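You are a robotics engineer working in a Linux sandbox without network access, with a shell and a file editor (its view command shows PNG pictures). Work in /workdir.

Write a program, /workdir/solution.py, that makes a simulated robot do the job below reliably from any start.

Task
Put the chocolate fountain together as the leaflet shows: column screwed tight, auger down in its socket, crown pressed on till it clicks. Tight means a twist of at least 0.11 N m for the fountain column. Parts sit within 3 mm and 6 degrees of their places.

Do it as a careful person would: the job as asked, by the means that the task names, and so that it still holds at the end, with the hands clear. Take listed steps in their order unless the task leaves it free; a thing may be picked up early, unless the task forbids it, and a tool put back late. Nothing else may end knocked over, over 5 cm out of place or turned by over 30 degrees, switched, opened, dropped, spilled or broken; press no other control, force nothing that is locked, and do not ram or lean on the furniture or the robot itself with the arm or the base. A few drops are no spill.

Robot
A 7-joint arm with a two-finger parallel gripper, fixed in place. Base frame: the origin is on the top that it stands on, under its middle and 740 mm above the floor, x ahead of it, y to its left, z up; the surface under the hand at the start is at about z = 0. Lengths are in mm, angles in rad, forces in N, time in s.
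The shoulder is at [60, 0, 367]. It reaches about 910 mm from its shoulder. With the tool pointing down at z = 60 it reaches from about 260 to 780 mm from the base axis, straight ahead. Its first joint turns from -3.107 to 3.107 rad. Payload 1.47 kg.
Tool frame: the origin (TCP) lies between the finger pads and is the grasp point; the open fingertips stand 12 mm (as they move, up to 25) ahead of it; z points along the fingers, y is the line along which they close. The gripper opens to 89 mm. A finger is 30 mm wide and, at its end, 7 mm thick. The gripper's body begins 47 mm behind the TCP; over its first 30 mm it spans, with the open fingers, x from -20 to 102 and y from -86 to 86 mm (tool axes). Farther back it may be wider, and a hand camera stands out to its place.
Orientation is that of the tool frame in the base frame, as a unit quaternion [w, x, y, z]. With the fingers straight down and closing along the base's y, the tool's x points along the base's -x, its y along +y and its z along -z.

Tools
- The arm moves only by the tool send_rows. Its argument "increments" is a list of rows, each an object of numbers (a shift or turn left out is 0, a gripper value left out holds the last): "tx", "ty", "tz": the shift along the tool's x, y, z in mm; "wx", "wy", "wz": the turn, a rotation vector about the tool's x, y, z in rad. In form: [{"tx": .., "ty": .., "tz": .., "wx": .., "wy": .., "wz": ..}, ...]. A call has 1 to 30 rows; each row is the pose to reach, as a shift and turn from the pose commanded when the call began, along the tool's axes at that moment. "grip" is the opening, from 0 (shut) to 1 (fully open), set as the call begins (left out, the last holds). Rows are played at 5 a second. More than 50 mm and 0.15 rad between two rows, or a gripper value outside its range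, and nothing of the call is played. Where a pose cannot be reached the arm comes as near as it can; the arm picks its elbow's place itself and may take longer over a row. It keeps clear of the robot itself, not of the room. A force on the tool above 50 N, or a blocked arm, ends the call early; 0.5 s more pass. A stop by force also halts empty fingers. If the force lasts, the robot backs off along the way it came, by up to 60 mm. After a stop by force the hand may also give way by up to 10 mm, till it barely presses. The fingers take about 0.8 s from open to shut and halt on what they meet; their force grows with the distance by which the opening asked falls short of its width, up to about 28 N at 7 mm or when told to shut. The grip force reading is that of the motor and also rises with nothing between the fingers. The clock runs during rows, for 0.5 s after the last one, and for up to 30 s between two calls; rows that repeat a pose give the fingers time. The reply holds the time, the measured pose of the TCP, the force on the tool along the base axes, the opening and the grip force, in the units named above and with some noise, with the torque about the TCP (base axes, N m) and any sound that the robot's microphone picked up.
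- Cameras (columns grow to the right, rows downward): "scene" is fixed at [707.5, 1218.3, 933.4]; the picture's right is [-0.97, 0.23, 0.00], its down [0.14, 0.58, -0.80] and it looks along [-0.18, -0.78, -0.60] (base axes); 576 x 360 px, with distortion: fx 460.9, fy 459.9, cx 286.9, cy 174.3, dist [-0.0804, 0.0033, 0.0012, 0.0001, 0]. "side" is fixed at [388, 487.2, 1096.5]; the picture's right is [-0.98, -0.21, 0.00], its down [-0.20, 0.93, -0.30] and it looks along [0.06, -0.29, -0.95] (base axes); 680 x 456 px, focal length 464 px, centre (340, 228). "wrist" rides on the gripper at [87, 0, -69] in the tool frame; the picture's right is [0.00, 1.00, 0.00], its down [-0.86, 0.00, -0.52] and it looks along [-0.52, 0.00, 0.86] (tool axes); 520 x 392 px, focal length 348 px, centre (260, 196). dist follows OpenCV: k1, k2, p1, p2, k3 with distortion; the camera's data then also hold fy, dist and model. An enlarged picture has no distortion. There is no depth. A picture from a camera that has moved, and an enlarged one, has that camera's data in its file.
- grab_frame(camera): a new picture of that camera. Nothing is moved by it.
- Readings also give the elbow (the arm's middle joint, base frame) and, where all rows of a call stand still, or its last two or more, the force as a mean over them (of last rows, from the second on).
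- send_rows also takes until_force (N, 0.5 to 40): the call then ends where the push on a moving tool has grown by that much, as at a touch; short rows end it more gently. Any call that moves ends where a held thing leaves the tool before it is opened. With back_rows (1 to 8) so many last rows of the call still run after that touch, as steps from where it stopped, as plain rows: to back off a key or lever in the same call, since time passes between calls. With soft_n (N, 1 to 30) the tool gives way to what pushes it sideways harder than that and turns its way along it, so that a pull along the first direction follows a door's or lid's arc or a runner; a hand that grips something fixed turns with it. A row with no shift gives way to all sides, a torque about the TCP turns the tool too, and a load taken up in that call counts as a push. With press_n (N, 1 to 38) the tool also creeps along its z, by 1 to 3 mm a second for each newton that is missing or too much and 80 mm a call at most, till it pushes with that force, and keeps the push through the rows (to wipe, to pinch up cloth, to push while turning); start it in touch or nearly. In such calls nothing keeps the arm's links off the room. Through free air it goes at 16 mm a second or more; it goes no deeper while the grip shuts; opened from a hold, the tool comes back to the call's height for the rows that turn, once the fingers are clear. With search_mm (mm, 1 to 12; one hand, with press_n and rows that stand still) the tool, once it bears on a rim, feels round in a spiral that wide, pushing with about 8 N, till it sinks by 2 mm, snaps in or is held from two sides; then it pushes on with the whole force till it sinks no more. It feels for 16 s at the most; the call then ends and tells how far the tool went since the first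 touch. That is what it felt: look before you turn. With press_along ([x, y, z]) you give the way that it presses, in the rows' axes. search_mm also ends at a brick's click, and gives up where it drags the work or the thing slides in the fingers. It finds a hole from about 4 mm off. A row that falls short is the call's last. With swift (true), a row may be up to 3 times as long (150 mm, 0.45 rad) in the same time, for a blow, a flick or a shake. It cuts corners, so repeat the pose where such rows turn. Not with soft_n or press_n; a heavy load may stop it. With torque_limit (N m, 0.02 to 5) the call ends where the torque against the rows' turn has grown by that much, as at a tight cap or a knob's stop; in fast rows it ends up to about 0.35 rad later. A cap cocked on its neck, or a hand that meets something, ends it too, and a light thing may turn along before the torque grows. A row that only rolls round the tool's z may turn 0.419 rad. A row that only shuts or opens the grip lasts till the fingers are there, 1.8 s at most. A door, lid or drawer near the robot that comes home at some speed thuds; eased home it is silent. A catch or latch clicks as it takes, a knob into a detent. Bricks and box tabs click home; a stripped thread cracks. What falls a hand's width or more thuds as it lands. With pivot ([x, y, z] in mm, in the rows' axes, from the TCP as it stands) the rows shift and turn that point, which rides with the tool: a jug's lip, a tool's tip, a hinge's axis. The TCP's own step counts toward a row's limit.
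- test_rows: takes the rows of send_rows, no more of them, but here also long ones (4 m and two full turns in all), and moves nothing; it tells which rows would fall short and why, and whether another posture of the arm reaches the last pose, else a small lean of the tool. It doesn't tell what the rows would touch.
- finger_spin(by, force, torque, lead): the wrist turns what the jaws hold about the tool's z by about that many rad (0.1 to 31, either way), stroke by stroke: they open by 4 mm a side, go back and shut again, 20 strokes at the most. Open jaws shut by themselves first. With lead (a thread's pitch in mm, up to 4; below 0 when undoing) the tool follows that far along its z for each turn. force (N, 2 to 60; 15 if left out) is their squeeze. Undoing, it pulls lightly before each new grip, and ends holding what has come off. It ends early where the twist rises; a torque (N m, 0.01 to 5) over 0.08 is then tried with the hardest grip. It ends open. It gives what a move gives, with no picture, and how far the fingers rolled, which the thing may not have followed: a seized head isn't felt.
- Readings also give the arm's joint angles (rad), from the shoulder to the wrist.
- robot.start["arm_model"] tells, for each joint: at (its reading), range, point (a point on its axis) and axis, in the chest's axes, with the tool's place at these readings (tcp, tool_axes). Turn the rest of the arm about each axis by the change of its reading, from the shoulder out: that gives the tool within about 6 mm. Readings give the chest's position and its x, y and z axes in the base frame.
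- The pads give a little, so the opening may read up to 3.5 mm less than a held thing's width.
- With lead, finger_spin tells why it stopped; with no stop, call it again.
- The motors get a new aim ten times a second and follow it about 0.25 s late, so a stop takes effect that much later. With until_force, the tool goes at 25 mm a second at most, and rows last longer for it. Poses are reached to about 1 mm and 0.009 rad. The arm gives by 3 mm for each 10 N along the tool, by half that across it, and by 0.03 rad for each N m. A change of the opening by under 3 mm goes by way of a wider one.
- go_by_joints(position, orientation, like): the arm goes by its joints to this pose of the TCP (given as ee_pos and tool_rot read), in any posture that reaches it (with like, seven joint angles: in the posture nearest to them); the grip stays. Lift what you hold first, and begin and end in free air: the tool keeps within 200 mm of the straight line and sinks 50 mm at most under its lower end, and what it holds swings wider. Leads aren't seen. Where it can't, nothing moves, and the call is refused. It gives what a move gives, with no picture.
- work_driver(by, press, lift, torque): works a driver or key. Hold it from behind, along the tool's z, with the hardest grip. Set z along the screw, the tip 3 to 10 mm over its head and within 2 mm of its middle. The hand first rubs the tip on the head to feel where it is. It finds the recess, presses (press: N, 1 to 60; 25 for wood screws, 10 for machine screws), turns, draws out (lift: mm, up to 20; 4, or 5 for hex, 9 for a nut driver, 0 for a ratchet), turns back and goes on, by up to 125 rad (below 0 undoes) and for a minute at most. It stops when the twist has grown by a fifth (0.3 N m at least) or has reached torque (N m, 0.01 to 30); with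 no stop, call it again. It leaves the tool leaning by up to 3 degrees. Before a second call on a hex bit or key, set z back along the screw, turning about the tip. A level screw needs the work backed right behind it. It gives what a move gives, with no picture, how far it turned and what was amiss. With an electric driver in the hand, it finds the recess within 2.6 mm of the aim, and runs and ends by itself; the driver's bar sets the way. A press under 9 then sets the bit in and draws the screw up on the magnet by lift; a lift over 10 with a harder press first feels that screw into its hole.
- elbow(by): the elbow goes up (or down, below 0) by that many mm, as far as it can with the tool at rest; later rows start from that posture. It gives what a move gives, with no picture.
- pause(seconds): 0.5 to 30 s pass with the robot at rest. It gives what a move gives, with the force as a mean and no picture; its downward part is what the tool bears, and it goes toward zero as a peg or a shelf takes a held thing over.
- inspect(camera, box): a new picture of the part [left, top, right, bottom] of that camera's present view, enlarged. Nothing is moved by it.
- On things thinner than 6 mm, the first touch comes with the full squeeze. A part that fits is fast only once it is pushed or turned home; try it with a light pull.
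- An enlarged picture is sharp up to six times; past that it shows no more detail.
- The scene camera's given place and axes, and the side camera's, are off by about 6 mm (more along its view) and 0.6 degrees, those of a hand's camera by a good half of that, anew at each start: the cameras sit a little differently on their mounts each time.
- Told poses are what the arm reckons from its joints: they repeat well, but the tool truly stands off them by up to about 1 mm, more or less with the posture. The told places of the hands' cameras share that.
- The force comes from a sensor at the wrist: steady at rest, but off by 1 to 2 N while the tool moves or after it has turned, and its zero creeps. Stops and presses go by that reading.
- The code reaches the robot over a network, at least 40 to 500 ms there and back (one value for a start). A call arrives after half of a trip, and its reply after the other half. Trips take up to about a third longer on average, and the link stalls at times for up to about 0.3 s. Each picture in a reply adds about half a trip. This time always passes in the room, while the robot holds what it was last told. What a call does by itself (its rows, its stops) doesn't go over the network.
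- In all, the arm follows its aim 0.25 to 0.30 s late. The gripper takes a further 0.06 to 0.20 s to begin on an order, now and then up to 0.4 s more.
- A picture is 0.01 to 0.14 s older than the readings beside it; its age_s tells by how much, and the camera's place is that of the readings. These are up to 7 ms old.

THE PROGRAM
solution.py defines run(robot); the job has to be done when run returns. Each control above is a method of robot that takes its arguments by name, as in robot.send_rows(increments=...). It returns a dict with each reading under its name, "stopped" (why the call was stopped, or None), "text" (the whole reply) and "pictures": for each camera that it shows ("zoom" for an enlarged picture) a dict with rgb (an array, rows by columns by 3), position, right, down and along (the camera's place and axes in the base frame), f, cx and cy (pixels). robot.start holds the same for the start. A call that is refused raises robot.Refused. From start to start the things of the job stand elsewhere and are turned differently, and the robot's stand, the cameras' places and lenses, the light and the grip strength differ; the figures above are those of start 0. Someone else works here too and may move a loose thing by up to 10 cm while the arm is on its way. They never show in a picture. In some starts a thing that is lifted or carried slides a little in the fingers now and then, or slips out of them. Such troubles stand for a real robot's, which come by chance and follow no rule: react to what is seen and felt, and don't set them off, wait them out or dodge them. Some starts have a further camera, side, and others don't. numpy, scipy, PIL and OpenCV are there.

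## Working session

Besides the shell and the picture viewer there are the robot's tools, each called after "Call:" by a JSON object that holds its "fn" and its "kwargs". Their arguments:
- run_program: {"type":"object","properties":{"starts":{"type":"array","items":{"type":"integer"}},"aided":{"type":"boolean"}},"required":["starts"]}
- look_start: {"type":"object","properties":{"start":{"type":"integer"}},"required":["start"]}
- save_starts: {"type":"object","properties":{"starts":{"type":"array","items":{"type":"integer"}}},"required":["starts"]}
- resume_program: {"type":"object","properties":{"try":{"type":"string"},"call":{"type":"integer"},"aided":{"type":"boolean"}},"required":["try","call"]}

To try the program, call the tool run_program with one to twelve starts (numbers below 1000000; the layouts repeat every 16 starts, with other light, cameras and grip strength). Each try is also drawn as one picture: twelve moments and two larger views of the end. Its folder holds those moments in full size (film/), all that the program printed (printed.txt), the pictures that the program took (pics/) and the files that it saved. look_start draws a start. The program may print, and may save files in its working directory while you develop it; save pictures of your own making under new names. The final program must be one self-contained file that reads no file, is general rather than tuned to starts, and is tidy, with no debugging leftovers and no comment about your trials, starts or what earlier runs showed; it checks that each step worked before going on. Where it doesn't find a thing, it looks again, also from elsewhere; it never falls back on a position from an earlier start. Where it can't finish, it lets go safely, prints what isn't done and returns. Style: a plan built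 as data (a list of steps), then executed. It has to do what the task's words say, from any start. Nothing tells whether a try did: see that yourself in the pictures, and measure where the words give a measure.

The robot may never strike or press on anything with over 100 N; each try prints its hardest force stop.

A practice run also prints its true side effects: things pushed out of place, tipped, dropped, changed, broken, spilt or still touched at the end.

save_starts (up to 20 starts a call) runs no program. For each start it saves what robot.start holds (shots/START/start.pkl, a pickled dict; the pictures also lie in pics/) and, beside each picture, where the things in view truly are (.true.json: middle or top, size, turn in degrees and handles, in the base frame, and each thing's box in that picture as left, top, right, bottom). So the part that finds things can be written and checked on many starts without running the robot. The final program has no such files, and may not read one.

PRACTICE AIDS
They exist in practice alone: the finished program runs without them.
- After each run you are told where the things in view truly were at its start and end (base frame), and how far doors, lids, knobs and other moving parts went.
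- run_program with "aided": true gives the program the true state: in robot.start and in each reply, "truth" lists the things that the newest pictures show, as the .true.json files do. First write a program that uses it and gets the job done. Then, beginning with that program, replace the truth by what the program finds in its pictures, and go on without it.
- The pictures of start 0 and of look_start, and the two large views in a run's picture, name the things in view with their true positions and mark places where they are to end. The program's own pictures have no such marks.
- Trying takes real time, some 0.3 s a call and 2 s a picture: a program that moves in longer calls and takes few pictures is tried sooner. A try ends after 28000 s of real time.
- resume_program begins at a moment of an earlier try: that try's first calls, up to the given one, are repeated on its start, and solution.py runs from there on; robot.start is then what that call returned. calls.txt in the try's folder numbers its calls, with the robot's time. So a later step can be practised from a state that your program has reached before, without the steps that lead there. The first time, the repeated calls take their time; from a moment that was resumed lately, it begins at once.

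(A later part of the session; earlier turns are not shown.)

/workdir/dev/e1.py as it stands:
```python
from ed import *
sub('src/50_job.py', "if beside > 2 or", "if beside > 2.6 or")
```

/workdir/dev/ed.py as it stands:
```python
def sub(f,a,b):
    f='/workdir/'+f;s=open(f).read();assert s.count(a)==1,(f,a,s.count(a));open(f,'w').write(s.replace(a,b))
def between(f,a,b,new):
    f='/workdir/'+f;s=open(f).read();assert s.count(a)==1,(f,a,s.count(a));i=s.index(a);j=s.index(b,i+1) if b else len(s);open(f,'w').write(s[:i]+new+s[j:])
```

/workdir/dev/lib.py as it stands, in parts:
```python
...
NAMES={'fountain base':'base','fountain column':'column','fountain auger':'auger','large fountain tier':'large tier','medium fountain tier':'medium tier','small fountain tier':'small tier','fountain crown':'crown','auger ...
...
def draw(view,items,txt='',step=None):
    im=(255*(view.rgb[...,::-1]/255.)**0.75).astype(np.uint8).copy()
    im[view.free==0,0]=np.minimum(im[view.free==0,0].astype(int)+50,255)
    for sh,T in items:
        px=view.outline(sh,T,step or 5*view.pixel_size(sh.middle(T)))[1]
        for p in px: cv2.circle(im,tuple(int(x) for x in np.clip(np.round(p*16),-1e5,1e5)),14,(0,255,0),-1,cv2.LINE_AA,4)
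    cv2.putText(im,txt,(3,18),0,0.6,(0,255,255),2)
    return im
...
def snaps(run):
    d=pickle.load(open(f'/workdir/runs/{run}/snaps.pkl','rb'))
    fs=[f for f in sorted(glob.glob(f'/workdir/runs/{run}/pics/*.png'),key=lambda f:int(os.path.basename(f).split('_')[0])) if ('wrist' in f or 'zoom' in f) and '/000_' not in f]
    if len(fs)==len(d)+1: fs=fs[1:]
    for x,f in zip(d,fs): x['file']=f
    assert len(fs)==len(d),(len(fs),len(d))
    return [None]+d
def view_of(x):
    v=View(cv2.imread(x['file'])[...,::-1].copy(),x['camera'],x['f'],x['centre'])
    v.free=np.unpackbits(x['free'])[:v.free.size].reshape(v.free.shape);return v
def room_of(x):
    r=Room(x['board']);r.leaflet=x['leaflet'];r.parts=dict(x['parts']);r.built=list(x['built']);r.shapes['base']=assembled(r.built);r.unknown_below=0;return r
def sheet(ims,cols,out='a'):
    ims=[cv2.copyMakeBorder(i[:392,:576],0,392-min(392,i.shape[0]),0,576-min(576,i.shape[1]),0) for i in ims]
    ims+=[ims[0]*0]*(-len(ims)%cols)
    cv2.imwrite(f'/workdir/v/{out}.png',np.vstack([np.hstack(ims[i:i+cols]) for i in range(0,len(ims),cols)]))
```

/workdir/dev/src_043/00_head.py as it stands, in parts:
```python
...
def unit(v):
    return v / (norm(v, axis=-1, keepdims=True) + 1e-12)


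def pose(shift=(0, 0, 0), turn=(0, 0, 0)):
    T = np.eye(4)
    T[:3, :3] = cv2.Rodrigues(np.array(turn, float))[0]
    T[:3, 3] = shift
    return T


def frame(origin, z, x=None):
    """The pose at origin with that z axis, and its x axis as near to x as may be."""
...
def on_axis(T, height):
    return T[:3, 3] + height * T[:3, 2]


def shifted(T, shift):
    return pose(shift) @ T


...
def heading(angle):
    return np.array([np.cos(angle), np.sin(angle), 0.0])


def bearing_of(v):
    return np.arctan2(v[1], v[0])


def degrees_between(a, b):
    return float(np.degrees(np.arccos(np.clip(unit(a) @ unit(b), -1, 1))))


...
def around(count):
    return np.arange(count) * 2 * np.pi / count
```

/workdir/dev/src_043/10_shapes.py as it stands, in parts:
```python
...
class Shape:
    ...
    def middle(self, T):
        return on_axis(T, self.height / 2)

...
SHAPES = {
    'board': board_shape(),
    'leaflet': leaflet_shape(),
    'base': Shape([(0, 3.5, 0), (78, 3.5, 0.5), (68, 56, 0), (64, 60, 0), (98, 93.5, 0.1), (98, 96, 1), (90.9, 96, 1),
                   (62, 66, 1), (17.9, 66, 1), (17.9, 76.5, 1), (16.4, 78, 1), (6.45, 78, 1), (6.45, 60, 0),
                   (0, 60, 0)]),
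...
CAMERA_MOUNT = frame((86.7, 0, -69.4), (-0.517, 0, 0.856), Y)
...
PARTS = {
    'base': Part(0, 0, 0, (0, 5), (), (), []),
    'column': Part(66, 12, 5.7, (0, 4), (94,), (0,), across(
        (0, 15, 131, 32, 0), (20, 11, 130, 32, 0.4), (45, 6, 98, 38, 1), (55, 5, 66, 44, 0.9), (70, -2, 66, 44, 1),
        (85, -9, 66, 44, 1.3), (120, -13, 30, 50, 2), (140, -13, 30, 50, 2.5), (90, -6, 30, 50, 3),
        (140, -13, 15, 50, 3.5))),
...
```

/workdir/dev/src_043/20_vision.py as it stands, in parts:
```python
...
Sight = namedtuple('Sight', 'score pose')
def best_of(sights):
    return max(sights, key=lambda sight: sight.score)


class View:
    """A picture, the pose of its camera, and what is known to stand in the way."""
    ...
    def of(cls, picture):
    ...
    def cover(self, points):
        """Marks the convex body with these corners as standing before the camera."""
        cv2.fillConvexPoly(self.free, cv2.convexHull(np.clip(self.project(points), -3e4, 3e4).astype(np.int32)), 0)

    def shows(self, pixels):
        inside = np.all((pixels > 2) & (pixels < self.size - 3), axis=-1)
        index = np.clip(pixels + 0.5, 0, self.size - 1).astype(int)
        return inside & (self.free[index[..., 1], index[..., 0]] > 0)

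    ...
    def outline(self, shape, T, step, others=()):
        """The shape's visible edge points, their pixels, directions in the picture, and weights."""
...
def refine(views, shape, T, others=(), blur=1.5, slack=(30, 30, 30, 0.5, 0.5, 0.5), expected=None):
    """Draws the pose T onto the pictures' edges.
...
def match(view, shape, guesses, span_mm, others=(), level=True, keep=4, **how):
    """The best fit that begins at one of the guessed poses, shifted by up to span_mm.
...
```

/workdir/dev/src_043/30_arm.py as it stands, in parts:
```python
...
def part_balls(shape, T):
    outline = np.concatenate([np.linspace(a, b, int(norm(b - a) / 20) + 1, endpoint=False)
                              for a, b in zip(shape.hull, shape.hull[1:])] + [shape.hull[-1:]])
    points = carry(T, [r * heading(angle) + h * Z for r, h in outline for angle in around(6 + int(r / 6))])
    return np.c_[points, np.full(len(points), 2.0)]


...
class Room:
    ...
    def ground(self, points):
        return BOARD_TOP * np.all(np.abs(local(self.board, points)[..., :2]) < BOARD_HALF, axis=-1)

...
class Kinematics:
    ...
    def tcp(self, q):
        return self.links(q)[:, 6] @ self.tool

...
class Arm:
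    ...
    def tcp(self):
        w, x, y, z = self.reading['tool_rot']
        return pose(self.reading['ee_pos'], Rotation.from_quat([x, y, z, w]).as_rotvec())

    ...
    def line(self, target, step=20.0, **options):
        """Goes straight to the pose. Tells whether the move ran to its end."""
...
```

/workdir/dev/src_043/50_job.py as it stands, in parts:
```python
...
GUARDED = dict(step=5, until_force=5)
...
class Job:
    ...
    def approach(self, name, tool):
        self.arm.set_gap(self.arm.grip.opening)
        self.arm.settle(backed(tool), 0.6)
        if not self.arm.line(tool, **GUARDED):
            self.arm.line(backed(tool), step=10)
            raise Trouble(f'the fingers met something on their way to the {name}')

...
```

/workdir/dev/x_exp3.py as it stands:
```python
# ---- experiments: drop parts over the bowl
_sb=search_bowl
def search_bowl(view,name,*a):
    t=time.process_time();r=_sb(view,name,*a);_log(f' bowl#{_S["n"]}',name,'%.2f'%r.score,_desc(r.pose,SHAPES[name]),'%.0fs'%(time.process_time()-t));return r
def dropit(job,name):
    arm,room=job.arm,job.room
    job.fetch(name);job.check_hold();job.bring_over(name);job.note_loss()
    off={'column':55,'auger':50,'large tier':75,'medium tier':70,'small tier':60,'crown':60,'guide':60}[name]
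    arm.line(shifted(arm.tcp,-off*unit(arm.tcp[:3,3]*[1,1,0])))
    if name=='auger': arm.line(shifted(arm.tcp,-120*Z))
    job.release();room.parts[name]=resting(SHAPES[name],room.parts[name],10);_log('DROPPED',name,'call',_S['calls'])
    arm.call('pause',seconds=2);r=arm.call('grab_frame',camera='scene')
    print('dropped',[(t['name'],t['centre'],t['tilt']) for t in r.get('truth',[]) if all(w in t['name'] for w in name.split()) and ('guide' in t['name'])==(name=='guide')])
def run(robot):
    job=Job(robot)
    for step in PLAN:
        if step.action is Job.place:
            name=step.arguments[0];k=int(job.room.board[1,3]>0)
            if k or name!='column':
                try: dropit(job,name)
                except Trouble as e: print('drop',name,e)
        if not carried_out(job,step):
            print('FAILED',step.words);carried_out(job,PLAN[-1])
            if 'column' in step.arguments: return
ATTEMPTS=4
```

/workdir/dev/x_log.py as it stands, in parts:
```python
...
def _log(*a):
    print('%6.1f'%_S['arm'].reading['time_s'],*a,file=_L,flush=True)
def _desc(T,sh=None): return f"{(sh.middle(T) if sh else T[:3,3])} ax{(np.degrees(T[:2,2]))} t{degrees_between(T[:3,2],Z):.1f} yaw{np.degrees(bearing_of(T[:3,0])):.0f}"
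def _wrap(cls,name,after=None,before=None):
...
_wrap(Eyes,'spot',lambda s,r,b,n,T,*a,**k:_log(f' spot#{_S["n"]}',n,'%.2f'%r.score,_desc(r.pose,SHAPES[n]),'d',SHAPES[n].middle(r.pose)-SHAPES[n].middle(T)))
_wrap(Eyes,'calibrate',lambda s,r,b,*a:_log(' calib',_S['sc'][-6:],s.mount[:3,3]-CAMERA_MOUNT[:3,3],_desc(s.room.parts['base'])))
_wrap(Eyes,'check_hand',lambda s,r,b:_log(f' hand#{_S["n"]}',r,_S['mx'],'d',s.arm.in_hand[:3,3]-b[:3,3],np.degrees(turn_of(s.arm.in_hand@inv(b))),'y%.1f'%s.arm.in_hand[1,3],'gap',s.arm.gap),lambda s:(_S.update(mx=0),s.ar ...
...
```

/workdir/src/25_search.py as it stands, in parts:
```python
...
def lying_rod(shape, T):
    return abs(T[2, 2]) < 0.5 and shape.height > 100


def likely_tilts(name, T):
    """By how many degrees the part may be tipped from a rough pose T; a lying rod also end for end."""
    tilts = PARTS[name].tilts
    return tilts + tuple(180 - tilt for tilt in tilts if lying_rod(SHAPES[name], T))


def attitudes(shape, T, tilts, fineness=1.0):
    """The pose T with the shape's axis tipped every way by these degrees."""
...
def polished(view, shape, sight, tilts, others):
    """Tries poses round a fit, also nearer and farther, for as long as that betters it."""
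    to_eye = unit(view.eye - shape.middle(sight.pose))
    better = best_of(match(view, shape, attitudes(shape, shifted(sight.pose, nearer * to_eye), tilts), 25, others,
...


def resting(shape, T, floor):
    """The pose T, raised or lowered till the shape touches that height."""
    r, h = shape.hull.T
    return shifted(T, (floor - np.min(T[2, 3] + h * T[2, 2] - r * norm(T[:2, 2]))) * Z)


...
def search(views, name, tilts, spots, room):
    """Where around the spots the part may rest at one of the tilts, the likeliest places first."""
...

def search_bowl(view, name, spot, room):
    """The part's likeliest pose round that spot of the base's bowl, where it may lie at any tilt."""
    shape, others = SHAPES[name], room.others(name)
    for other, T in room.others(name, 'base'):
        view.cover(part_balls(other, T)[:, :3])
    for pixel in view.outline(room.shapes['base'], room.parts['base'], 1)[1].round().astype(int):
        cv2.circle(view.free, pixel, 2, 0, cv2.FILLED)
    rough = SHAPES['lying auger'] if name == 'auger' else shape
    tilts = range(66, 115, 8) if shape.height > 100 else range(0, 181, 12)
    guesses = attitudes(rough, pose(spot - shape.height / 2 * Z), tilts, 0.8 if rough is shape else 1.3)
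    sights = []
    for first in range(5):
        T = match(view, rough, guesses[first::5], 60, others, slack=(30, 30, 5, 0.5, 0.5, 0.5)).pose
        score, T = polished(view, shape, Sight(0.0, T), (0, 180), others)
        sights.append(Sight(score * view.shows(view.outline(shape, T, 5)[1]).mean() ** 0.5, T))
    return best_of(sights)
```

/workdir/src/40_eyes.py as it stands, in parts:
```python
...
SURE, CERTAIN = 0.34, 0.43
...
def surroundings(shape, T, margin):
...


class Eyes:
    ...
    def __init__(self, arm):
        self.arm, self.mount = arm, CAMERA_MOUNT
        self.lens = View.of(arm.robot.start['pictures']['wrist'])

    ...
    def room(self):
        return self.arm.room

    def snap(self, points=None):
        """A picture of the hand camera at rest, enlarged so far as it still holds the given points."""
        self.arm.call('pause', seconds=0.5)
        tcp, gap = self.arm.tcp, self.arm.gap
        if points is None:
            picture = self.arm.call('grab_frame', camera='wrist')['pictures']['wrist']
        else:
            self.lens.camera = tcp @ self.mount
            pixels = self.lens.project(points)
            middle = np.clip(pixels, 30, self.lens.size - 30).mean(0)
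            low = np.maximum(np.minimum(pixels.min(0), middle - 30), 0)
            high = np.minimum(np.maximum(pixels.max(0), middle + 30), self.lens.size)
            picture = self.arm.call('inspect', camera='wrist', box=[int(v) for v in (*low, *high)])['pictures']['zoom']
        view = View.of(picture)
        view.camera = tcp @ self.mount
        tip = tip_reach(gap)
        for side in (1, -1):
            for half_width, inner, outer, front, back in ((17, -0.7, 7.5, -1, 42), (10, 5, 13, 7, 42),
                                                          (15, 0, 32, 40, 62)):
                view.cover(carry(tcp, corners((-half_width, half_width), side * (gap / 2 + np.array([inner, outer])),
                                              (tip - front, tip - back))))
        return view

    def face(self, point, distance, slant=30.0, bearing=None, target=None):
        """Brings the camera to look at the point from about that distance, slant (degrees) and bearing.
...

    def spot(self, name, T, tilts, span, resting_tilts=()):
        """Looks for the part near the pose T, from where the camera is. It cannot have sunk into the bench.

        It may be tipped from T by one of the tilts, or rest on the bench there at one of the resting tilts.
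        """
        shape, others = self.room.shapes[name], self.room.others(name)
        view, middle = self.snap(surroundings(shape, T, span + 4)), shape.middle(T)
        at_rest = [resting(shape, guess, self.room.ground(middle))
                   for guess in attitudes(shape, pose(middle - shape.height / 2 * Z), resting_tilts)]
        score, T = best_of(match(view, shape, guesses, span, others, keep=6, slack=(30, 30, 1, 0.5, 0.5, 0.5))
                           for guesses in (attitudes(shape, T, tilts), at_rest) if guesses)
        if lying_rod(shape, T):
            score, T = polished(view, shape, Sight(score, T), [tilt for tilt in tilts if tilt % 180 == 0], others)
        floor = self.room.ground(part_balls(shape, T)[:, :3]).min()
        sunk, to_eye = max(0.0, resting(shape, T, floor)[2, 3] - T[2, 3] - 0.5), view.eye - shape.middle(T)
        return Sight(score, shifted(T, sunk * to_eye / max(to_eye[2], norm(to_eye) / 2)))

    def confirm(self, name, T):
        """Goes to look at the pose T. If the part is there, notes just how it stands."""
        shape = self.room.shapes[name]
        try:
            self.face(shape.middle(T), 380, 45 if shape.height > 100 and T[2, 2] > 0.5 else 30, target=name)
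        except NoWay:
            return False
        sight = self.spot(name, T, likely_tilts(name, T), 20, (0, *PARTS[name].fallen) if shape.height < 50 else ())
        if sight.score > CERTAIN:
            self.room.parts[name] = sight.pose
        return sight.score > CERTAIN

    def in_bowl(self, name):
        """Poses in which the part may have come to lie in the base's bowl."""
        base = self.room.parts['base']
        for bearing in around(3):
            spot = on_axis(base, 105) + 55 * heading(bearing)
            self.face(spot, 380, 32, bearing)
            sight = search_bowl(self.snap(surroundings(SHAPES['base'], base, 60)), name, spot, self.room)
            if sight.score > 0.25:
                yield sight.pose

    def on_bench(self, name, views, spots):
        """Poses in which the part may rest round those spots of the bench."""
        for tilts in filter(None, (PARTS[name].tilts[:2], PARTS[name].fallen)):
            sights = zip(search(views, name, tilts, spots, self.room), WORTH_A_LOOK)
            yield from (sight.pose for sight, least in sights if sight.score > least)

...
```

```bash
cd /workdir/dev && python3 - <<'F'
from ed import *
between('src/25_search.py','def search_bowl(',None,'''def search_bowl(view, name, spot, room):
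    """The part's likeliest pose round that spot of the base's bowl, where it may lie at any tilt."""
    shape, others = SHAPES[name], room.others(name)
    for other, T in room.others(name, 'base'):
        view.cover(part_balls(other, T)[:, :3])
    for pixel in view.outline(room.shapes['base'], room.parts['base'], 1)[1].round().astype(int):
        cv2.circle(view.free, pixel, 3, 0, cv2.FILLED)
    rough = SHAPES['lying auger'] if name == 'auger' else shape
    sights = []
    for least in range(0, 180, 20):
        turns = attitudes(rough, pose(), (least + 3, least + 10, least + 17), 0.8 if rough is shape else 1.2)
        guesses = [resting(shape, shifted(T, spot - shape.middle(T)), spot[2]) for T in turns]
        T = match(view, rough, guesses, 60, others, level=False, slack=(30, 30, 5, 0.5, 0.5, 0.5)).pose
        sights.append(in_the_open(view, shape, polished(view, shape, Sight(0.0, T), (0, 180), others), others))
    return best_of(sights)


''')
sub('src/25_search.py','''def resting(shape, T, floor):
''','''def in_the_open(view, shape, sight, others):
    """The sight, marked down if most of the shape is hidden, since a few edges may fit by chance."""
    _, pixels, _, weights = view.outline(shape, sight.pose, 3, others)
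    share = weights @ view.shows(pixels) / view.outline(shape, sight.pose, 3)[3].sum()
    return Sight(sight.score * min(1.0, share / 0.65), sight.pose)


def resting(shape, T, floor):
''')
sub('src/40_eyes.py','''            spot = on_axis(base, 105) + 55 * heading(bearing)
            self.face(spot, 380, 32, bearing)
''','''            spot = on_axis(base, 72) + 55 * heading(bearing)
            self.face(spot + 40 * Z, 380, 32, bearing)
''')
F
cat > t35.py <<'F'
from lib import *
import re
from multiprocessing import Pool
cases=[];SS={}
for run in ['044_start160','044_start164','044_start165','044_start171']:
  SS[run]=snaps(run);cnt={}
  tr=[eval(l[8:])[0] for l in open(f'/workdir/runs/{run}/printed.txt') if l.startswith('dropped')];tr={NAMES[t[0]]:t[1:] for t in tr}
  for l in open(f'/workdir/runs/{run}/log.txt'):
    m=re.search(r'bowl#(\d+) (.*?) [\d.]+ \[',l)
    if m:
        k=cnt[m[2]]=cnt.get(m[2],-1)+1
        if k<3: cases.append((run,int(m[1]),m[2],k,tr[m[2]]))
def one(c):
    run,n,name,k,tr=c;x=SS[run][n];v=view_of(x);r=room_of(x);t=time.time();sh=SHAPES[name]
    s=search_bowl(v,name,on_axis(r.parts['base'],72)+55*heading(around(3)[k]),r)
    print(run[-3:],n,name,tr,'%.2f %s t%.0f %.0fs'%(s.score,sh.middle(s.pose).round(),degrees_between(s.pose[:3,2],Z),time.time()-t),'OK'*int(norm(sh.middle(s.pose)-tr[0])<12),flush=True)
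    return draw(view_of(x),[(sh,s.pose)],f'{run[-3:]} {n}')
ims=Pool(4).map(one,cases,1)
sheet([cv2.resize(i,None,fx=1,fy=1) for i,c in zip(ims,cases) if c[4][0][2]>60][:12],3)
F
python3 t35.py | sort
```

```text
160 137 medium tier ([391.0, 103.0, 128.0], 68) 0.31 [444. 122. 115.] t178 16s 
160 139 medium tier ([391.0, 103.0, 128.0], 68) 0.53 [389. 103. 129.] t68 14s OK
160 141 medium tier ([391.0, 103.0, 128.0], 68) 0.44 [392. 102. 128.] t68 17s OK
160 187 crown ([145.0, 23.0, 24.0], 71) 0.23 [495.  96. 113.] t117 23s 
160 189 crown ([145.0, 23.0, 24.0], 71) 0.36 [389. 108. 125.] t78 24s 
160 191 crown ([145.0, 23.0, 24.0], 71) 0.27 [397. 103. 113.] t59 20s 
160 218 guide ([-64.0, 366.0, -724.0], 0) 0.38 [511. 117. 134.] t108 37s 
160 220 guide ([-64.0, 366.0, -724.0], 0) 0.44 [400. 204.  84.] t67 35s 
160 222 guide ([-64.0, 366.0, -724.0], 0) 0.20 [383. 119. 115.] t154 29s 
160 30 column ([477.0, 132.0, 117.0], 85) 0.72 [477. 132. 116.] t85 16s OK
164 162 large tier ([202.0, -154.0, 44.0], 134) 0.20 [ 434. -226.  149.] t95 15s 
164 164 large tier ([202.0, -154.0, 44.0], 134) 0.39 [ 300. -219.  164.] t46 14s 
164 166 large tier ([202.0, -154.0, 44.0], 134) 0.18 [ 332. -271.  137.] t79 15s 
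164 244 medium tier ([350.0, -205.0, 128.0], 67) 0.21 [ 454. -229.   87.] t25 20s 
164 245 medium tier ([350.0, -205.0, 128.0], 67) 0.48 [ 347. -204.  128.] t66 21s OK
164 284 small tier ([346.0, -198.0, 100.0], 134) 0.21 [ 496. -164.   84.] t68 23s 
164 286 small tier ([346.0, -198.0, 100.0], 134) 0.37 [ 345. -203.   89.] t134 18s OK
164 303 small tier ([346.0, -198.0, 100.0], 134) 0.36 [ 331. -275.  117.] t120 18s 
164 50 auger ([356.0, -206.0, 176.0], 0) 0.31 [ 440. -190.  205.] t139 27s 
164 52 auger ([356.0, -206.0, 176.0], 0) 0.65 [ 354. -206.  176.] t0 21s OK
164 53 auger ([356.0, -206.0, 176.0], 0) 0.31 [ 345. -266.  173.] t145 22s 
165 35 column ([325.0, 257.0, 161.0], 6) 0.47 [325. 257. 160.] t6 17s OK
165 36 column ([325.0, 257.0, 161.0], 6) 0.68 [326. 257. 159.] t6 15s OK
165 37 column ([325.0, 257.0, 161.0], 6) 0.64 [326. 257. 160.] t6 15s OK
171 105 medium tier ([382.0, -246.0, 151.0], 41) 0.25 [ 445. -280.  129.] t173 14s 
171 107 medium tier ([382.0, -246.0, 151.0], 41) 0.53 [ 383. -245.  151.] t41 18s OK
171 109 medium tier ([382.0, -246.0, 151.0], 41) 0.23 [ 436. -282.  120.] t178 17s 
171 147 small tier ([390.0, -248.0, 100.0], 125) 0.16 [ 472. -330.  115.] t71 22s 
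171 148 small tier ([390.0, -248.0, 100.0], 125) 0.27 [ 356. -231.  124.] t123 19s 
171 150 small tier ([390.0, -248.0, 100.0], 125) 0.23 [ 441. -303.  133.] t150 19s 
171 175 crown ([381.0, -246.0, 145.0], 32) 0.57 [ 506. -178.  104.] t104 17s 
171 177 crown ([381.0, -246.0, 145.0], 32) 0.63 [ 381. -246.  144.] t32 16s OK
```

View /workdir/v/a.png

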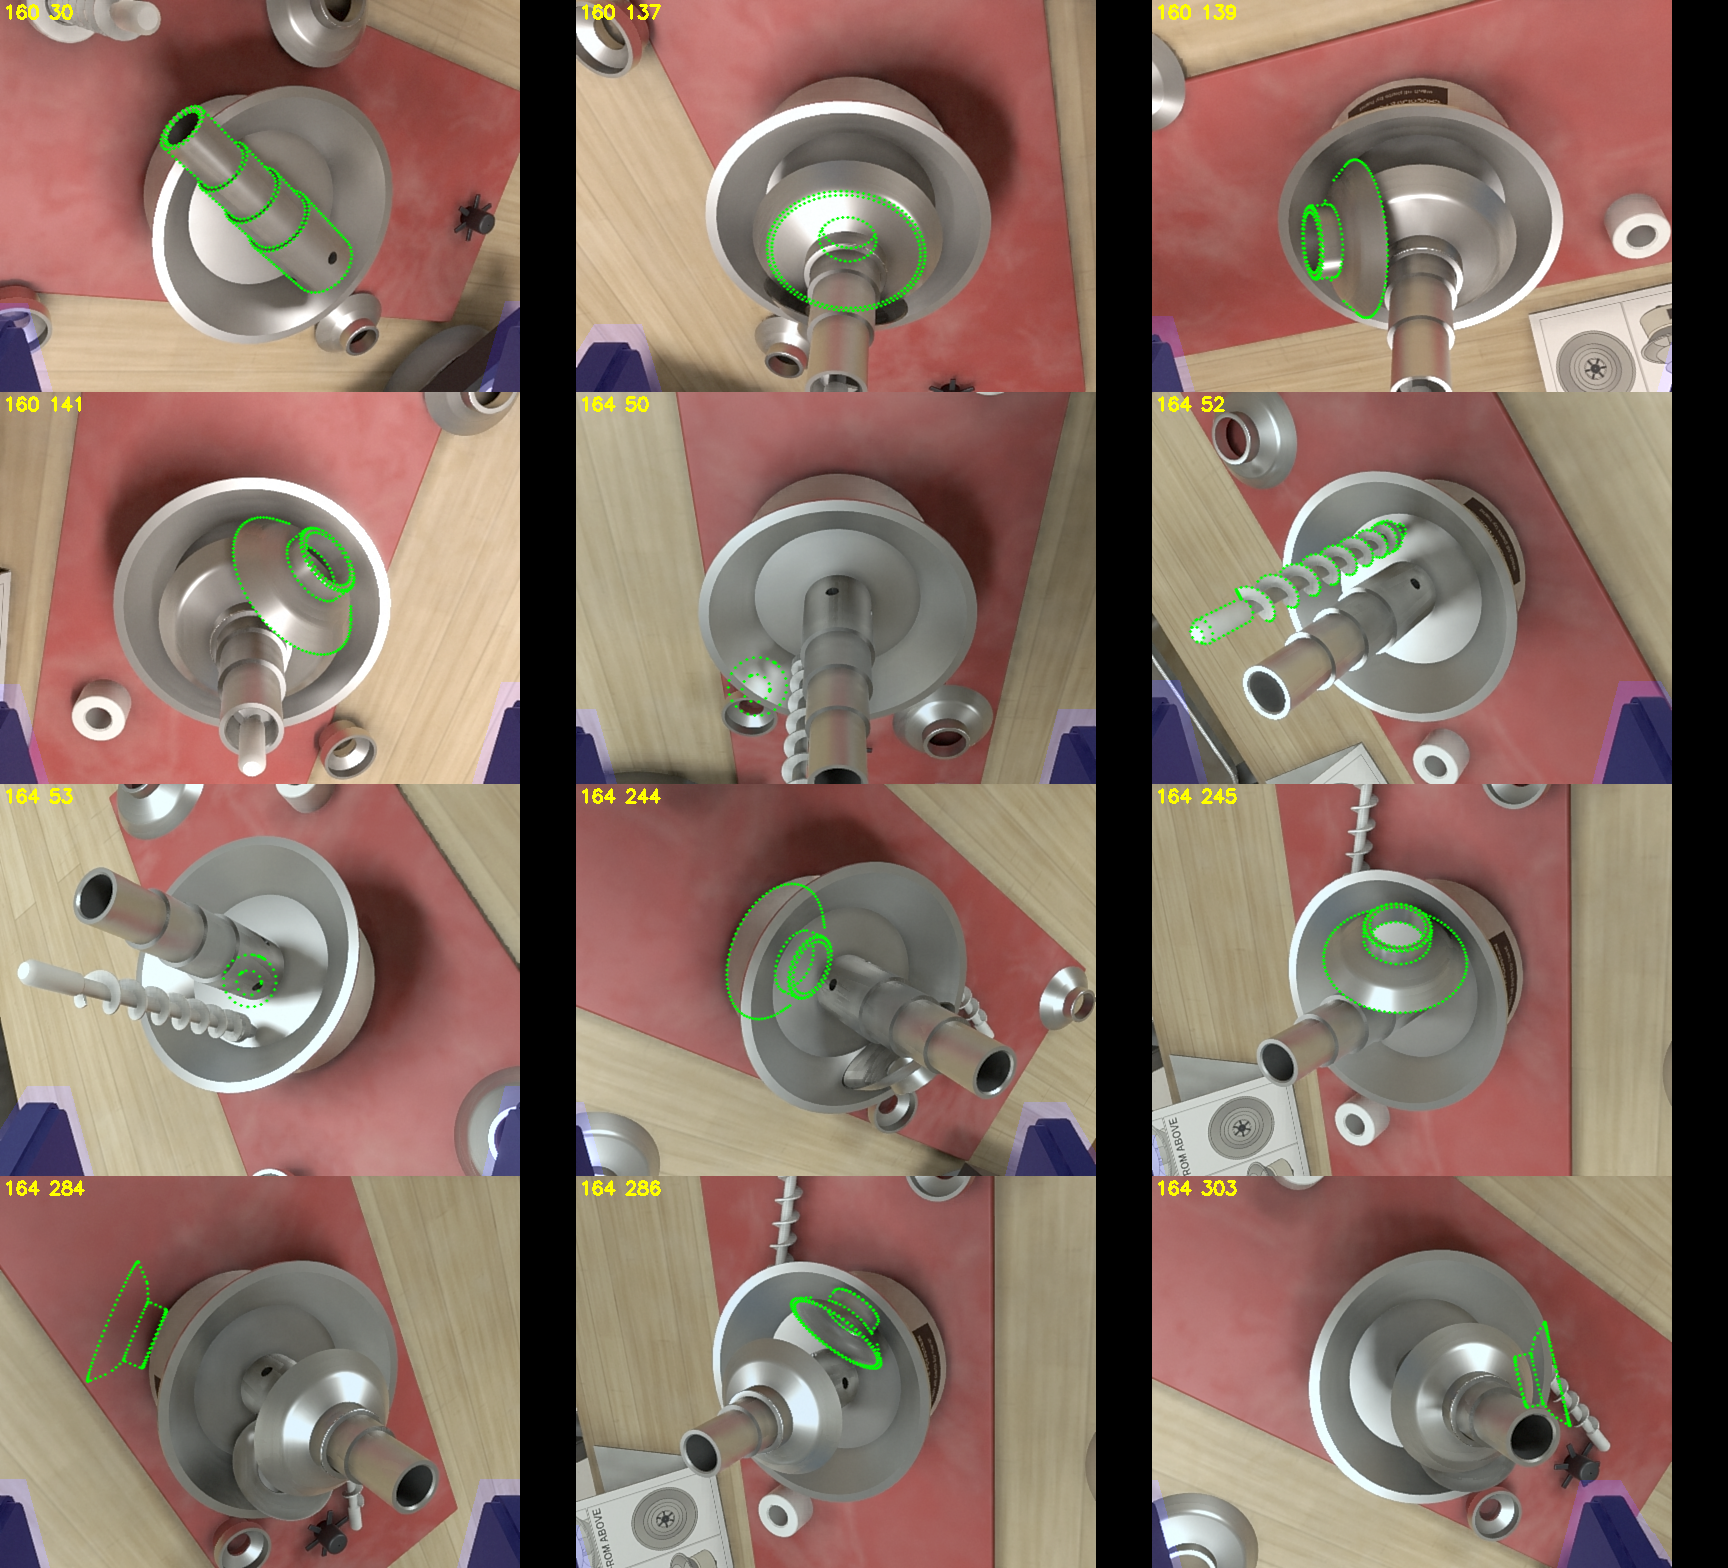

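```bash
cd /workdir/dev && python3 - <<'F'
from ed import *
sub('src/25_search.py','''(0, 180), others), others))
    return best_of(sights)
''','''(0, 180), others), others))
    return [sight.pose for sight in sights if sight.score > 0.75 * best_of(sights).score]
''')
sub('src/25_search.py',"The part's likeliest pose round that spot","The part's likeliest poses round that spot")
between('src/40_eyes.py','    def in_bowl(self, name):','    def on_bench(','''    def in_bowl(self, name):
        """The part's pose in the base's bowl, if looks from three sides agree on one."""
        base, views, fits = self.room.parts['base'], [], []
        for bearing in around(3) + self.arm.variety * self.arm.chance.random():
            spot = on_axis(base, 72) + 55 * heading(bearing)
            self.face(spot + 40 * Z, 380, 32, bearing)
            views.append(self.snap(surroundings(SHAPES['base'], base, 60)))
            fits += search_bowl(views[-1], name, spot, self.room)
        sight = best_of(refine(views, SHAPES[name], T, self.room.others(name), blur=4) for T in fits)
        if sight.score > 0.27:
            yield sight.pose

''')
F
cat > t36.py <<'F'
from lib import *
import re
from multiprocessing import Pool
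cases={};SS={}
for run in ['044_start160','044_start164','044_start165','044_start171']:
  SS[run]=snaps(run)
  tr=[eval(l[8:])[0] for l in open(f'/workdir/runs/{run}/printed.txt') if l.startswith('dropped')];tr={NAMES[t[0]]:t[1:] for t in tr}
  for l in open(f'/workdir/runs/{run}/log.txt'):
    m=re.search(r'bowl#(\d+) (.*?) [\d.]+ \[',l)
    if m: cases.setdefault((run,m[2]),[tr[m[2]]]).append(int(m[1]))
def one(c):
    (run,name),(tr,*ns)=c;sh=SHAPES[name];views=[];fits=[]
    for k,n in enumerate(ns[:3]):
        x=SS[run][n];views.append(view_of(x));r=room_of(x)
        fits+=search_bowl(views[-1],name,on_axis(r.parts['base'],72)+55*heading(around(3)[k]),r)
    ss=sorted((refine(views,sh,T,r.others(name),blur=4) for T in fits),key=lambda s:-s.score)
    print(run[-3:],name,tr,*['| %.2f %s t%.0f'%(s.score,sh.middle(s.pose).round(),degrees_between(s.pose[:3,2],Z))+' OK'*int(norm(sh.middle(s.pose)-tr[0])<6) for s in ss[:2]],flush=True)
Pool(4).map(one,list(cases.items()),1)
F
python3 t36.py | sort
```

```text
160 column ([477.0, 132.0, 117.0], 85) | 0.71 [477. 132. 116.] t85 OK | 0.70 [477. 132. 116.] t85 OK
160 crown ([145.0, 23.0, 24.0], 71) | 0.25 [390. 104. 121.] t78 | 0.22 [409. 139.  98.] t74
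160 guide ([-64.0, 366.0, -724.0], 0) | 0.23 [401. 203.  81.] t68 | 0.18 [397. 208.  97.] t66
160 medium tier ([391.0, 103.0, 128.0], 68) | 0.31 [389. 102. 129.] t68 OK | 0.31 [389. 103. 129.] t68 OK
164 auger ([356.0, -206.0, 176.0], 0) | 0.38 [ 355. -206.  176.] t1 OK | 0.38 [ 355. -206.  176.] t1 OK
164 large tier ([202.0, -154.0, 44.0], 134) | 0.17 [ 307. -223.  169.] t45 | 0.16 [ 396. -224.  125.] t66
164 medium tier ([350.0, -205.0, 128.0], 67) | 0.54 [ 347. -205.  127.] t66 OK | 0.53 [ 347. -205.  127.] t66 OK
164 small tier ([346.0, -198.0, 100.0], 134) | 0.36 [ 361. -209.  119.] t45 | 0.34 [ 342. -199.   98.] t134 OK
165 column ([325.0, 257.0, 161.0], 6) | 0.59 [325. 257. 160.] t6 OK | 0.59 [325. 257. 160.] t6 OK
171 crown ([381.0, -246.0, 145.0], 32) | 0.40 [ 379. -246.  145.] t33 OK | 0.40 [ 379. -246.  145.] t33 OK
171 medium tier ([382.0, -246.0, 151.0], 41) | 0.38 [ 383. -245.  150.] t41 OK | 0.38 [ 383. -245.  150.] t41 OK
171 small tier ([390.0, -248.0, 100.0], 125) | 0.17 [ 440. -304.  142.] t147 | 0.16 [ 449. -291.  135.] t160
```

```bash
cd /workdir/dev && python3 - <<'F'
from ed import *
sub('src/40_eyes.py','if sight.score > 0.27:','if sight.score > 0.22:')
between('src/40_eyes.py','        sight = self.spot(name, T, likely_tilts(name, T), 20,','        if sight.score > CERTAIN:','''        may_have_rolled = shape.height < 50 and shape.middle(T)[2] < 70
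        sight = self.spot(name, T, likely_tilts(name, T), 20, (0, *PARTS[name].fallen) if may_have_rolled else ())
        sight = in_the_open(self.lens, shape, sight, self.room.others(name))
''')
F
cd ..; awk '$1>510 && $1<700' runs/044_start160/log.txt | grep -v plate | cut -c1-150; grep -E "DROPPED|spot#.* 0\.[3-9]. |picked|set_down|!!|TOUCH" runs/044_start164/log.txt | grep -v " base " | awk '/DROPPED (large|crown)/{p=1} /DROPPED (medium|guide)/{p=0} p' | cut -c1-112
```

```text
 516.9  spot#62 auger 0.57 [278.4 -11.1  20.9] ax[  7.3 -56.8] t90.0 yaw8 d [ 0.3 -0.4 -0.5]
 526.3   call 258 send_rows stopped in row 15: TOUCH None [] [293.4, -111.4, 40.8] F [0.3, -0.1, 0.8] M [-0.02, 0.04, 0.02] gap 20.0 
 528.4 !! pick the fingers met something on their way to the auger
 548.1  spot#65 auger 0.54 [278.4 -10.7  21.4] ax[  7.2 -56.8] t89.7 yaw-171 d [0.  0.4 0.5]
 561.1  flight#68 0.52 [265.9  88.5  20.8] ax[  7.2 -56.8] t89.7 yaw-169
 570.5  spot#69 auger 0.58 [278.7 -11.1  21. ] ax[  7.2 -56.8] t90.1 yaw8 d [ 0.2 -0.4 -0.4]
 577.8   call 286 send_rows stopped in row 15: TOUCH None [] [294.1, -109.7, 41.1] F [0.1, -0.8, 0.4] M [0.06, 0.02, 0.0] gap 19.7 
 580.1 !! pick the fingers met something on their way to the auger
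 591.2  spot#71 auger 0.56 [278.6 -12.2  22.5] ax[  7.2 -56.8] t88.9 yaw-169 d [-0.1 -1.   1.5]
 607.9  flight#74 0.49 [265.9  87.   20.6] ax[  7.2 -56.8] t88.9 yaw-165
 613.0  spot#75 auger 0.58 [279.4 -12.   20.9] ax[  7.2 -56.8] t90.0 yaw6 d [ 0.8  0.2 -1.5]
 621.4   call 312 send_rows stopped in row 14: TOUCH None [] [300.6, -104.2, 42.9] F [-0.3, 0.1, 1.2] M [-0.03, 0.07, 0.01] gap 30.0 
 623.5 !! pick the fingers met something on their way to the auger
 635.8  spot#77 auger 0.53 [279.1 -10.6  21.7] ax[  7.6 -56.8] t89.4 yaw-170 d [-0.3  1.4  0.8]
 646.4  flight#79 0.51 [265.8  88.5  20.7] ax[  7.6 -56.8] t89.4 yaw1
 655.4  spot#80 auger 0.58 [279.1 -12.4  22.4] ax[  7.  -56.8] t91.3 yaw12 d [ 0.  -1.9  0.6]
 664.9  spot#81 auger 0.62 [279.3 -12.4  22.9] ax[  6.9 -56.9] t91.8 yaw11 d [0.3 0.  0.5]
 673.1  picked auger None lean 80 gap 11.9
 674.3  hand#82 True 0.52 d [ 0.3 -0.4  4.7] [-0.1 -1.4 -0.2] y-0.5 gap 11.9
 686.1  fount#83 True 0.0 d [0. 0. 0.]
 687.5  hand#84 True 0.42 d [0.  0.4 0. ] [-0.7 -0.   0. ] y-0.1 gap 11.9
 694.8  fount#85 True 0.0 d [0. 0. 0.]
 696.2  hand#86 True 0.46 d [ 0.  -0.1 -0. ] [-0.6  0.  -0.2] y-0.3 gap 11.9
1417.4 DROPPED large tier call 537
1441.4  spot#147 large tier 0.44 [273.5 -12.7  64.3] ax[-0.1 50.7] t62.3 yaw-2 d [-12.1  -8.4  35.5]
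1446.5  spot#148 large tier 0.10 [288.9 -11.8  65.4] ax[-5.6 52.8] t67.8 yaw4 d [15.4  0.9  1.1]
1446.5 !! pick the large tier is no longer where it was seen
1527.5  spot#161 large tier 0.37 [ 195.3 -156.7   32.9] ax[40.1  7.9] t134.5 yaw-5 d [ -9.2 -10.7   7.1]
1541.8  spot#163 large tier 0.43 [ 538.3 -147.6  151.5] ax[  0.2 -49.8] t119.6 yaw0 d [ 24.1 -11.9   0. ]
1666.5  spot#180 large tier 0.39 [ 195.  -152.5   33.1] ax[40.2  8.2] t134.3 yaw-5 d [-5.2  6.8  2.2]
1671.0  spot#181 large tier 0.36 [ 196.8 -159.4   32.6] ax[40.   7.6] t134.8 yaw-5 d [-3.5 -0.4  1.4]
1725.7  spot#191 large tier 0.42 [ 199.9 -159.1   33.3] ax[40.5  7.2] t134.1 yaw-5 d [-8.8 -9.4  1.4]
1739.1  spot#193 large tier 0.40 [ 390.5 -339.2  119.8] ax[-0.2 54.3] t108.7 yaw-4 d [-14.3   9.4  -0.2]
1820.7  spot#205 large tier 0.50 [ 518.5 -541.2   63.5] ax[49.4  1.7] t59.6 yaw-6 d [-17.8 -13.2  43.3]
1827.0 !! pick the large tier is no longer where it was seen
1833.1  spot#207 large tier 0.32 [ 500.3 -513.6   63.4] ax[32.1  2.1] t34.1 yaw-2 d [-18.1  27.6  -0.1]
1852.9  spot#210 large tier 0.32 [ 307.9 -542.4   46.6] ax[-0.9 49.9] t119.5 yaw-3 d [26.  29.4 29.2]
1907.1  spot#218 large tier 0.48 [ 197.2 -154.8   40. ] ax[40.1  7.9] t134.5 yaw-5 d [-7.3 -3.4  1.2]
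1913.8  spot#219 large tier 0.50 [ 201.7 -149.2   41.8] ax[40.1  8.5] t134.3 yaw-5 d [4.5 5.6 1.8]
1924.5  spot#220 large tier 0.46 [ 201.8 -150.1   43. ] ax[40.1  7.9] t134.4 yaw-5 d [ 0.1 -0.9  1.2]
1932.8  picked large tier None lean -180 gap 9.2
1953.4   call 805 send_rows stopped in row 11: TOUCH None [] [485.1, 14.6, 109.8] F [-0.1, 0.7, 0.6] M [0.0, 0.0
1958.9  set_down large tier [498.5 -34.7  17.5] ax[0. 0.] t0.0 yaw0
1973.6  spot#223 medium tier 0.70 [ 201.7 -338.6   25.3] ax[-0.3 -0.1] t0.3 yaw0 d [-1.2 -0.9  3.1]
1979.3  spot#224 medium tier 0.81 [ 201.3 -338.4   26.3] ax[-0.1 -0.2] t0.2 yaw-0 d [-0.3  0.3  1. ]
1987.4  spot#225 medium tier 0.82 [ 201.4 -338.4   25.8] ax[-0.1 -0.1] t0.1 yaw-0 d [ 0.  -0.  -0.5]
1994.6  picked medium tier None lean 30 gap 46.9
2764.1 DROPPED crown call 1207
2774.6  spot#315 crown 0.39 [ 344.5 -189.9   34.9] ax[ 38.8 -24.5] t53.3 yaw51 d [-1.9 10.8  9.9]
2787.2  spot#317 crown 0.31 [ 222.2 -336.6   26.2] ax[3.  1.9] t176.4 yaw-0 d [-8.2 -7.2 -3.8]
2805.1  spot#320 crown 0.32 [ 221.6 -335.9   26.3] ax[2.4 3.1] t176.0 yaw-0 d [3.2 3.2 2.9]
2813.9  spot#321 crown 0.32 [ 343.6 -188.6   39.3] ax[-22.7  34.2] t134.3 yaw58 d [14.7 -4.3  4.9]
2863.4  spot#329 crown 0.43 [478.1  23.9  19. ] ax[12.2 -6.6] t14.0 yaw4 d [-1.1 -2.7  3.7]
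2868.5  spot#330 crown 0.30 [ 562.5 -329.3   29.1] ax[ -9.6 -10.4] t14.3 yaw-8 d [2.7 1.5 7.6]
2875.8  spot#331 crown 0.32 [ 220.  -337.9   25. ] ax[ 1.  -0.4] t178.9 yaw0 d [ -2.3 -10.2  -0.3]
2892.7  spot#333 crown 0.67 [ 621.1 -398.2   27.2] ax[  2.3 -47.3] t55.8 yaw2 d [-20.6  -1.1   0.1]
2897.1  spot#334 crown 0.35 [ 628.1 -396.5   27.4] ax[  0.8 -48.1] t57.2 yaw1 d [7.  1.7 0.2]
2910.9 !! pick the crown is no longer where it was seen
2915.9  spot#336 crown 0.34 [ 642.2 -404.7   27.4] ax[  2.  -48.5] t57.9 yaw2 d [14.1 -8.2 -0. ]
2927.3  spot#338 crown 0.34 [ 566.5 -324.6   33.3] ax[-13.3  28.6] t33.4 yaw8 d [ 2.  15.6  9.5]
2942.4  spot#340 crown 0.54 [ 716.4 -414.7   25.9] ax[  2.5 -56.9] t83.9 yaw2 d [ -6.9 -10.6   1.1]
2947.2  spot#341 crown 0.37 [ 724.8 -410.6   25.9] ax[  2.5 -56.9] t83.8 yaw3 d [ 8.4  4.1 -0. ]
2957.2  spot#342 crown 0.51 [ 724.3 -413.5   26.8] ax[  2.9 -57.2] t91.3 yaw3 d [-0.5 -2.9  0.9]
2969.4 !! pick the fingers closed to 0 mm, not on the 41 mm of the crown
2974.7  spot#343 crown 0.40 [ 719.4 -411.7   27.6] ax[ -0.1 -57.2] t92.7 yaw-0 d [-4.9  1.7  0.7]
2998.1  spot#347 crown 0.33 [ 691.4 -385.4   25. ] ax[  0.7 -50.5] t61.9 yaw1 d [-1.4 21.3  0. ]
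3006.4  spot#348 crown 0.41 [ 698.4 -410.8   35.4] ax[  0.2 -57.3] t91.3 yaw0 d [-5.6 -7.9  0.4]
3013.7  spot#349 crown 0.38 [ 726.1 -403.9   24.1] ax[  2.4 -53.3] t68.5 yaw2 d [-15.2 -10.   -0.2]
3052.6  spot#356 crown 0.44 [475.7  28.7  24.9] ax[ 37.1 -24. ] t50.5 yaw10 d [-3.   0.1  8. ]
3059.0 !! pick the crown is no longer where it was seen
3063.8  spot#358 crown 0.36 [479.9  24.   16.1] ax[ 4.7 -0.4] t4.7 yaw-0 d [ 4.2 -4.7 -8.7]
3078.2  spot#360 crown 0.37 [479.1  24.5  16.8] ax[-0.8  6.6] t6.6 yaw0 d [ 4.7  4.8 -2.8]
3083.3  spot#361 crown 0.42 [476.6  30.3  24.8] ax[ 18.8 -39.1] t49.3 yaw5 d [1.1 6.9 7.5]
3088.7  spot#362 crown 0.42 [474.6  25.8  24.8] ax[ 37.8 -21. ] t49.0 yaw1 d [0.2 6.1 5.3]
3096.9  spot#363 crown 0.32 [516.7 111.9  30.3] ax[  0.3 -48. ] t123.1 yaw0 d [10.6 13.4  5.9]
3105.8  spot#364 crown 0.42 [380.7 -87.8  24.8] ax[ -1.3 -48.4] t57.7 yaw-1 d [-22.9  -3.7   0.1]
3111.2  spot#365 crown 0.35 [ 395.  -103.4   28.6] ax[ -2.7 -56.4] t99.7 yaw-3 d [ -1.8 -19.3   3.6]
3154.4  spot#372 crown 0.43 [473.8  24.4  24.9] ax[43.9 -2.5] t50.2 yaw3 d [-2.7  0.7  7. ]
3160.2 !! pick the crown is no longer where it was seen
3177.9  spot#375 guide 0.70 [ 170. -228.   25.] ax[-0.1  0.2] t0.2 yaw30 d [0.1 9.2 3.1]
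3183.3  spot#376 guide 0.71 [ 170.3 -227.3   25.7] ax[-0.   0.1] t0.1 yaw30 d [0.3 0.7 0.6]
3191.5  spot#377 guide 0.51 [ 170.4 -227.2   25.8] ax[-3.6  2.8] t4.6 yaw25 d [0.2 0.2 0.2]
3199.9  picked guide None lean 20 gap 24.4
```

```bash
cd /workdir/dev && python3 - <<'F'
from ed import *
between('src/40_eyes.py','    def spot(self, name, T, tilts, span, resting_tilts=()):','    def in_bowl(','''    def spot(self, name, T, tilts, span, resting_tilts=()):
        """Looks for the part near the pose T, from where the camera is. It cannot have sunk into the bench.

        It may be tipped from T by one of the tilts, or rest on the bench there at one of the resting tilts.
        """
        shape, others = self.room.shapes[name], self.room.others(name)
        view, middle = self.snap(surroundings(shape, T, span + 4)), shape.middle(T)
        at_rest = [resting(shape, guess, self.room.ground(middle))
                   for guess in attitudes(shape, pose(middle - shape.height / 2 * Z), resting_tilts)]
        score, T = best_of(match(view, shape, guesses, span, others, keep=6, slack=(30, 30, 1, 0.5, 0.5, 0.5))
                           for guesses in (attitudes(shape, T, tilts), at_rest) if guesses)
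        if lying_rod(shape, T):
            score, T = polished(view, shape, Sight(score, T), [tilt for tilt in tilts if tilt % 180 == 0], others)
        floor = self.room.ground(part_balls(shape, T)[:, :3]).min()
        sunk, to_eye = max(0.0, resting(shape, T, floor)[2, 3] - T[2, 3] - 0.5), view.eye - shape.middle(T)
        return Sight(score, shifted(T, sunk * to_eye / max(to_eye[2], norm(to_eye) / 2)))

    def cross_check(self, name, T):
        """Adds a look from another side to the latest, which showed the part at pose T or nearer."""
        shape, others, first = self.room.shapes[name], self.room.others(name), self.latest
        to_eye = unit(first.eye - shape.middle(T))
        self.face(shape.middle(T), 340, 35, bearing_of(to_eye) + 2, name)
        views = [first, self.snap(surroundings(shape, T, 35))]
        sight = best_of(refine(views, shape, shifted(T, nearer * to_eye), others, blur=3) for nearer in range(-8, 41, 4))
        return min((in_the_open(view, shape, refine([view], shape, sight.pose, others, slack=[1e-3] * 6), others)
                    for view in views), key=lambda single: single.score)

    def confirm(self, name, T):
        """Goes to look at the pose T. If the part is there, notes just how it stands."""
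        shape = self.room.shapes[name]
        small = shape.height < 50
        resting_tilts = (0, *PARTS[name].fallen) if small and shape.middle(T)[2] < 70 else ()
        try:
            self.face(shape.middle(T), 380, 45 if shape.height > 100 and T[2, 2] > 0.5 else 30, target=name)
            sight = self.spot(name, T, likely_tilts(name, T), 20, resting_tilts)
            score, T = in_the_open(self.latest, shape, sight, self.room.others(name))
            there = score > CERTAIN and (T[2, 2] > 0.7 or not small)
            if not there and score > 0.3 and name != 'base':
                score, T = self.cross_check(name, T)
                there = score > 0.39
        except NoWay:
            return False
        if there:
            self.room.parts[name] = T
        return there

''')
sub('src/40_eyes.py','''        self.arm, self.mount = arm, CAMERA_MOUNT
''','''        self.arm, self.mount, self.latest = arm, CAMERA_MOUNT, None
''')
sub('src/40_eyes.py','''        view = View.of(picture)
        view.camera = tcp @ self.mount
''','''        view = self.latest = View.of(picture)
        view.camera = tcp @ self.mount
''')
sub('src/50_job.py','''        if not self.arm.line(tool, **GUARDED):
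''','''        if not self.arm.line(tool, **GUARDED) and norm(self.arm.tcp[:3, 3] - tool[:3, 3]) > 2.5:
''')
sub('dev/x_log.py',"_wrap(Eyes,'calibrate'","_wrap(Eyes,'cross_check',lambda s,r,b,n,T:_log(f' cross#{_S[\"n\"]}',n,'%.2f'%r.score,_desc(r.pose,SHAPES[n])))\n_wrap(Eyes,'confirm',lambda s,r,b,n,T:r and _log('  confirmed',n))\n_wrap(Eyes,'calibrate'")
s=open('x_exp3.py').read();i=s.index('_sb=search_bowl');j=s.index('def dropit');s=s[:i]+'''_sb=search_bowl
def search_bowl(view,name,*a):
    r=_sb(view,name,*a);_log(f' bowl#{_S["n"]}',name,len(r));return r
'''+s[j:];s=s.replace("            if 'column' in step.arguments: return\n","            return\n").replace('ATTEMPTS=4','ATTEMPTS=6');open('x_exp3.py','w').write(s)
F
cat > t37.py <<'F'
# visible share at all ordinary confirms of earlier runs
from lib import *
import re
from multiprocessing import Pool
def one(run):
    S=snaps(run);out=[];L=open(f'/workdir/runs/{run}/log.txt').read().split('\n')
    for l in L:
        m=re.search(r'spot#(\d+) (.*?) ([\d.]+) \[(.*?)\] ax\[(.*?)\] t([\d.]+) yaw(-?\d+)',l)
        if m and float(m[3])>0.43:
            x=S[int(m[1])];r=room_of(x);sh=r.shapes[m[2]]
            mid=np.array(m[4].split(),float);ax=np.radians(np.array(m[5].split(),float));z=unit(np.r_[ax,np.cos(np.radians(float(m[6])))]);T=frame(mid-SHAPES[m[2]].height/2*z,z)
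            v=view_of(x)
            if norm(v.eye-mid)>340: out.append((round(in_the_open(v,sh,Sight(1,T),r.others(m[2])).score,2),float(m[3]),m[2],run,m[1]))
    return out
runs=[os.path.basename(r) for r in glob.glob('/workdir/runs/*') if os.path.basename(r)[:3] in('031','032','037','038','042','043')]
R=sum(Pool(4).map(one,runs),[]);print(len(R));print(*sorted(R)[:8],sep='\n');print(*sorted(R,key=lambda r:r[1])[:8],sep='\n')
F
python3 t37.py; cd ..;  awk 'length>120{print FILENAME": "FNR}' src/*.py
```

```text
482
(1.0, 0.46, 'auger', '032_start166', '40')
(1.0, 0.47, 'auger', '031_start161', '50')
(1.0, 0.47, 'auger', '043_start165', '42')
(1.0, 0.48, 'auger', '043_start160', '40')
(1.0, 0.49, 'auger', '031_start150', '38')
(1.0, 0.49, 'auger', '037_start1004', '32')
(1.0, 0.49, 'auger', '037_start3013', '32')
(1.0, 0.49, 'auger', '038_start40010', '32')
(1.0, 0.46, 'auger', '032_start166', '40')
(1.0, 0.47, 'auger', '043_start165', '42')
(1.0, 0.47, 'auger', '031_start161', '50')
(1.0, 0.48, 'auger', '043_start160', '40')
(1.0, 0.49, 'auger', '038_start40010', '32')
(1.0, 0.49, 'auger', '031_start150', '38')
(1.0, 0.49, 'auger', '038_start40014', '32')
(1.0, 0.49, 'auger', '037_start3013', '32')
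src/40_eyes.py: 189
```

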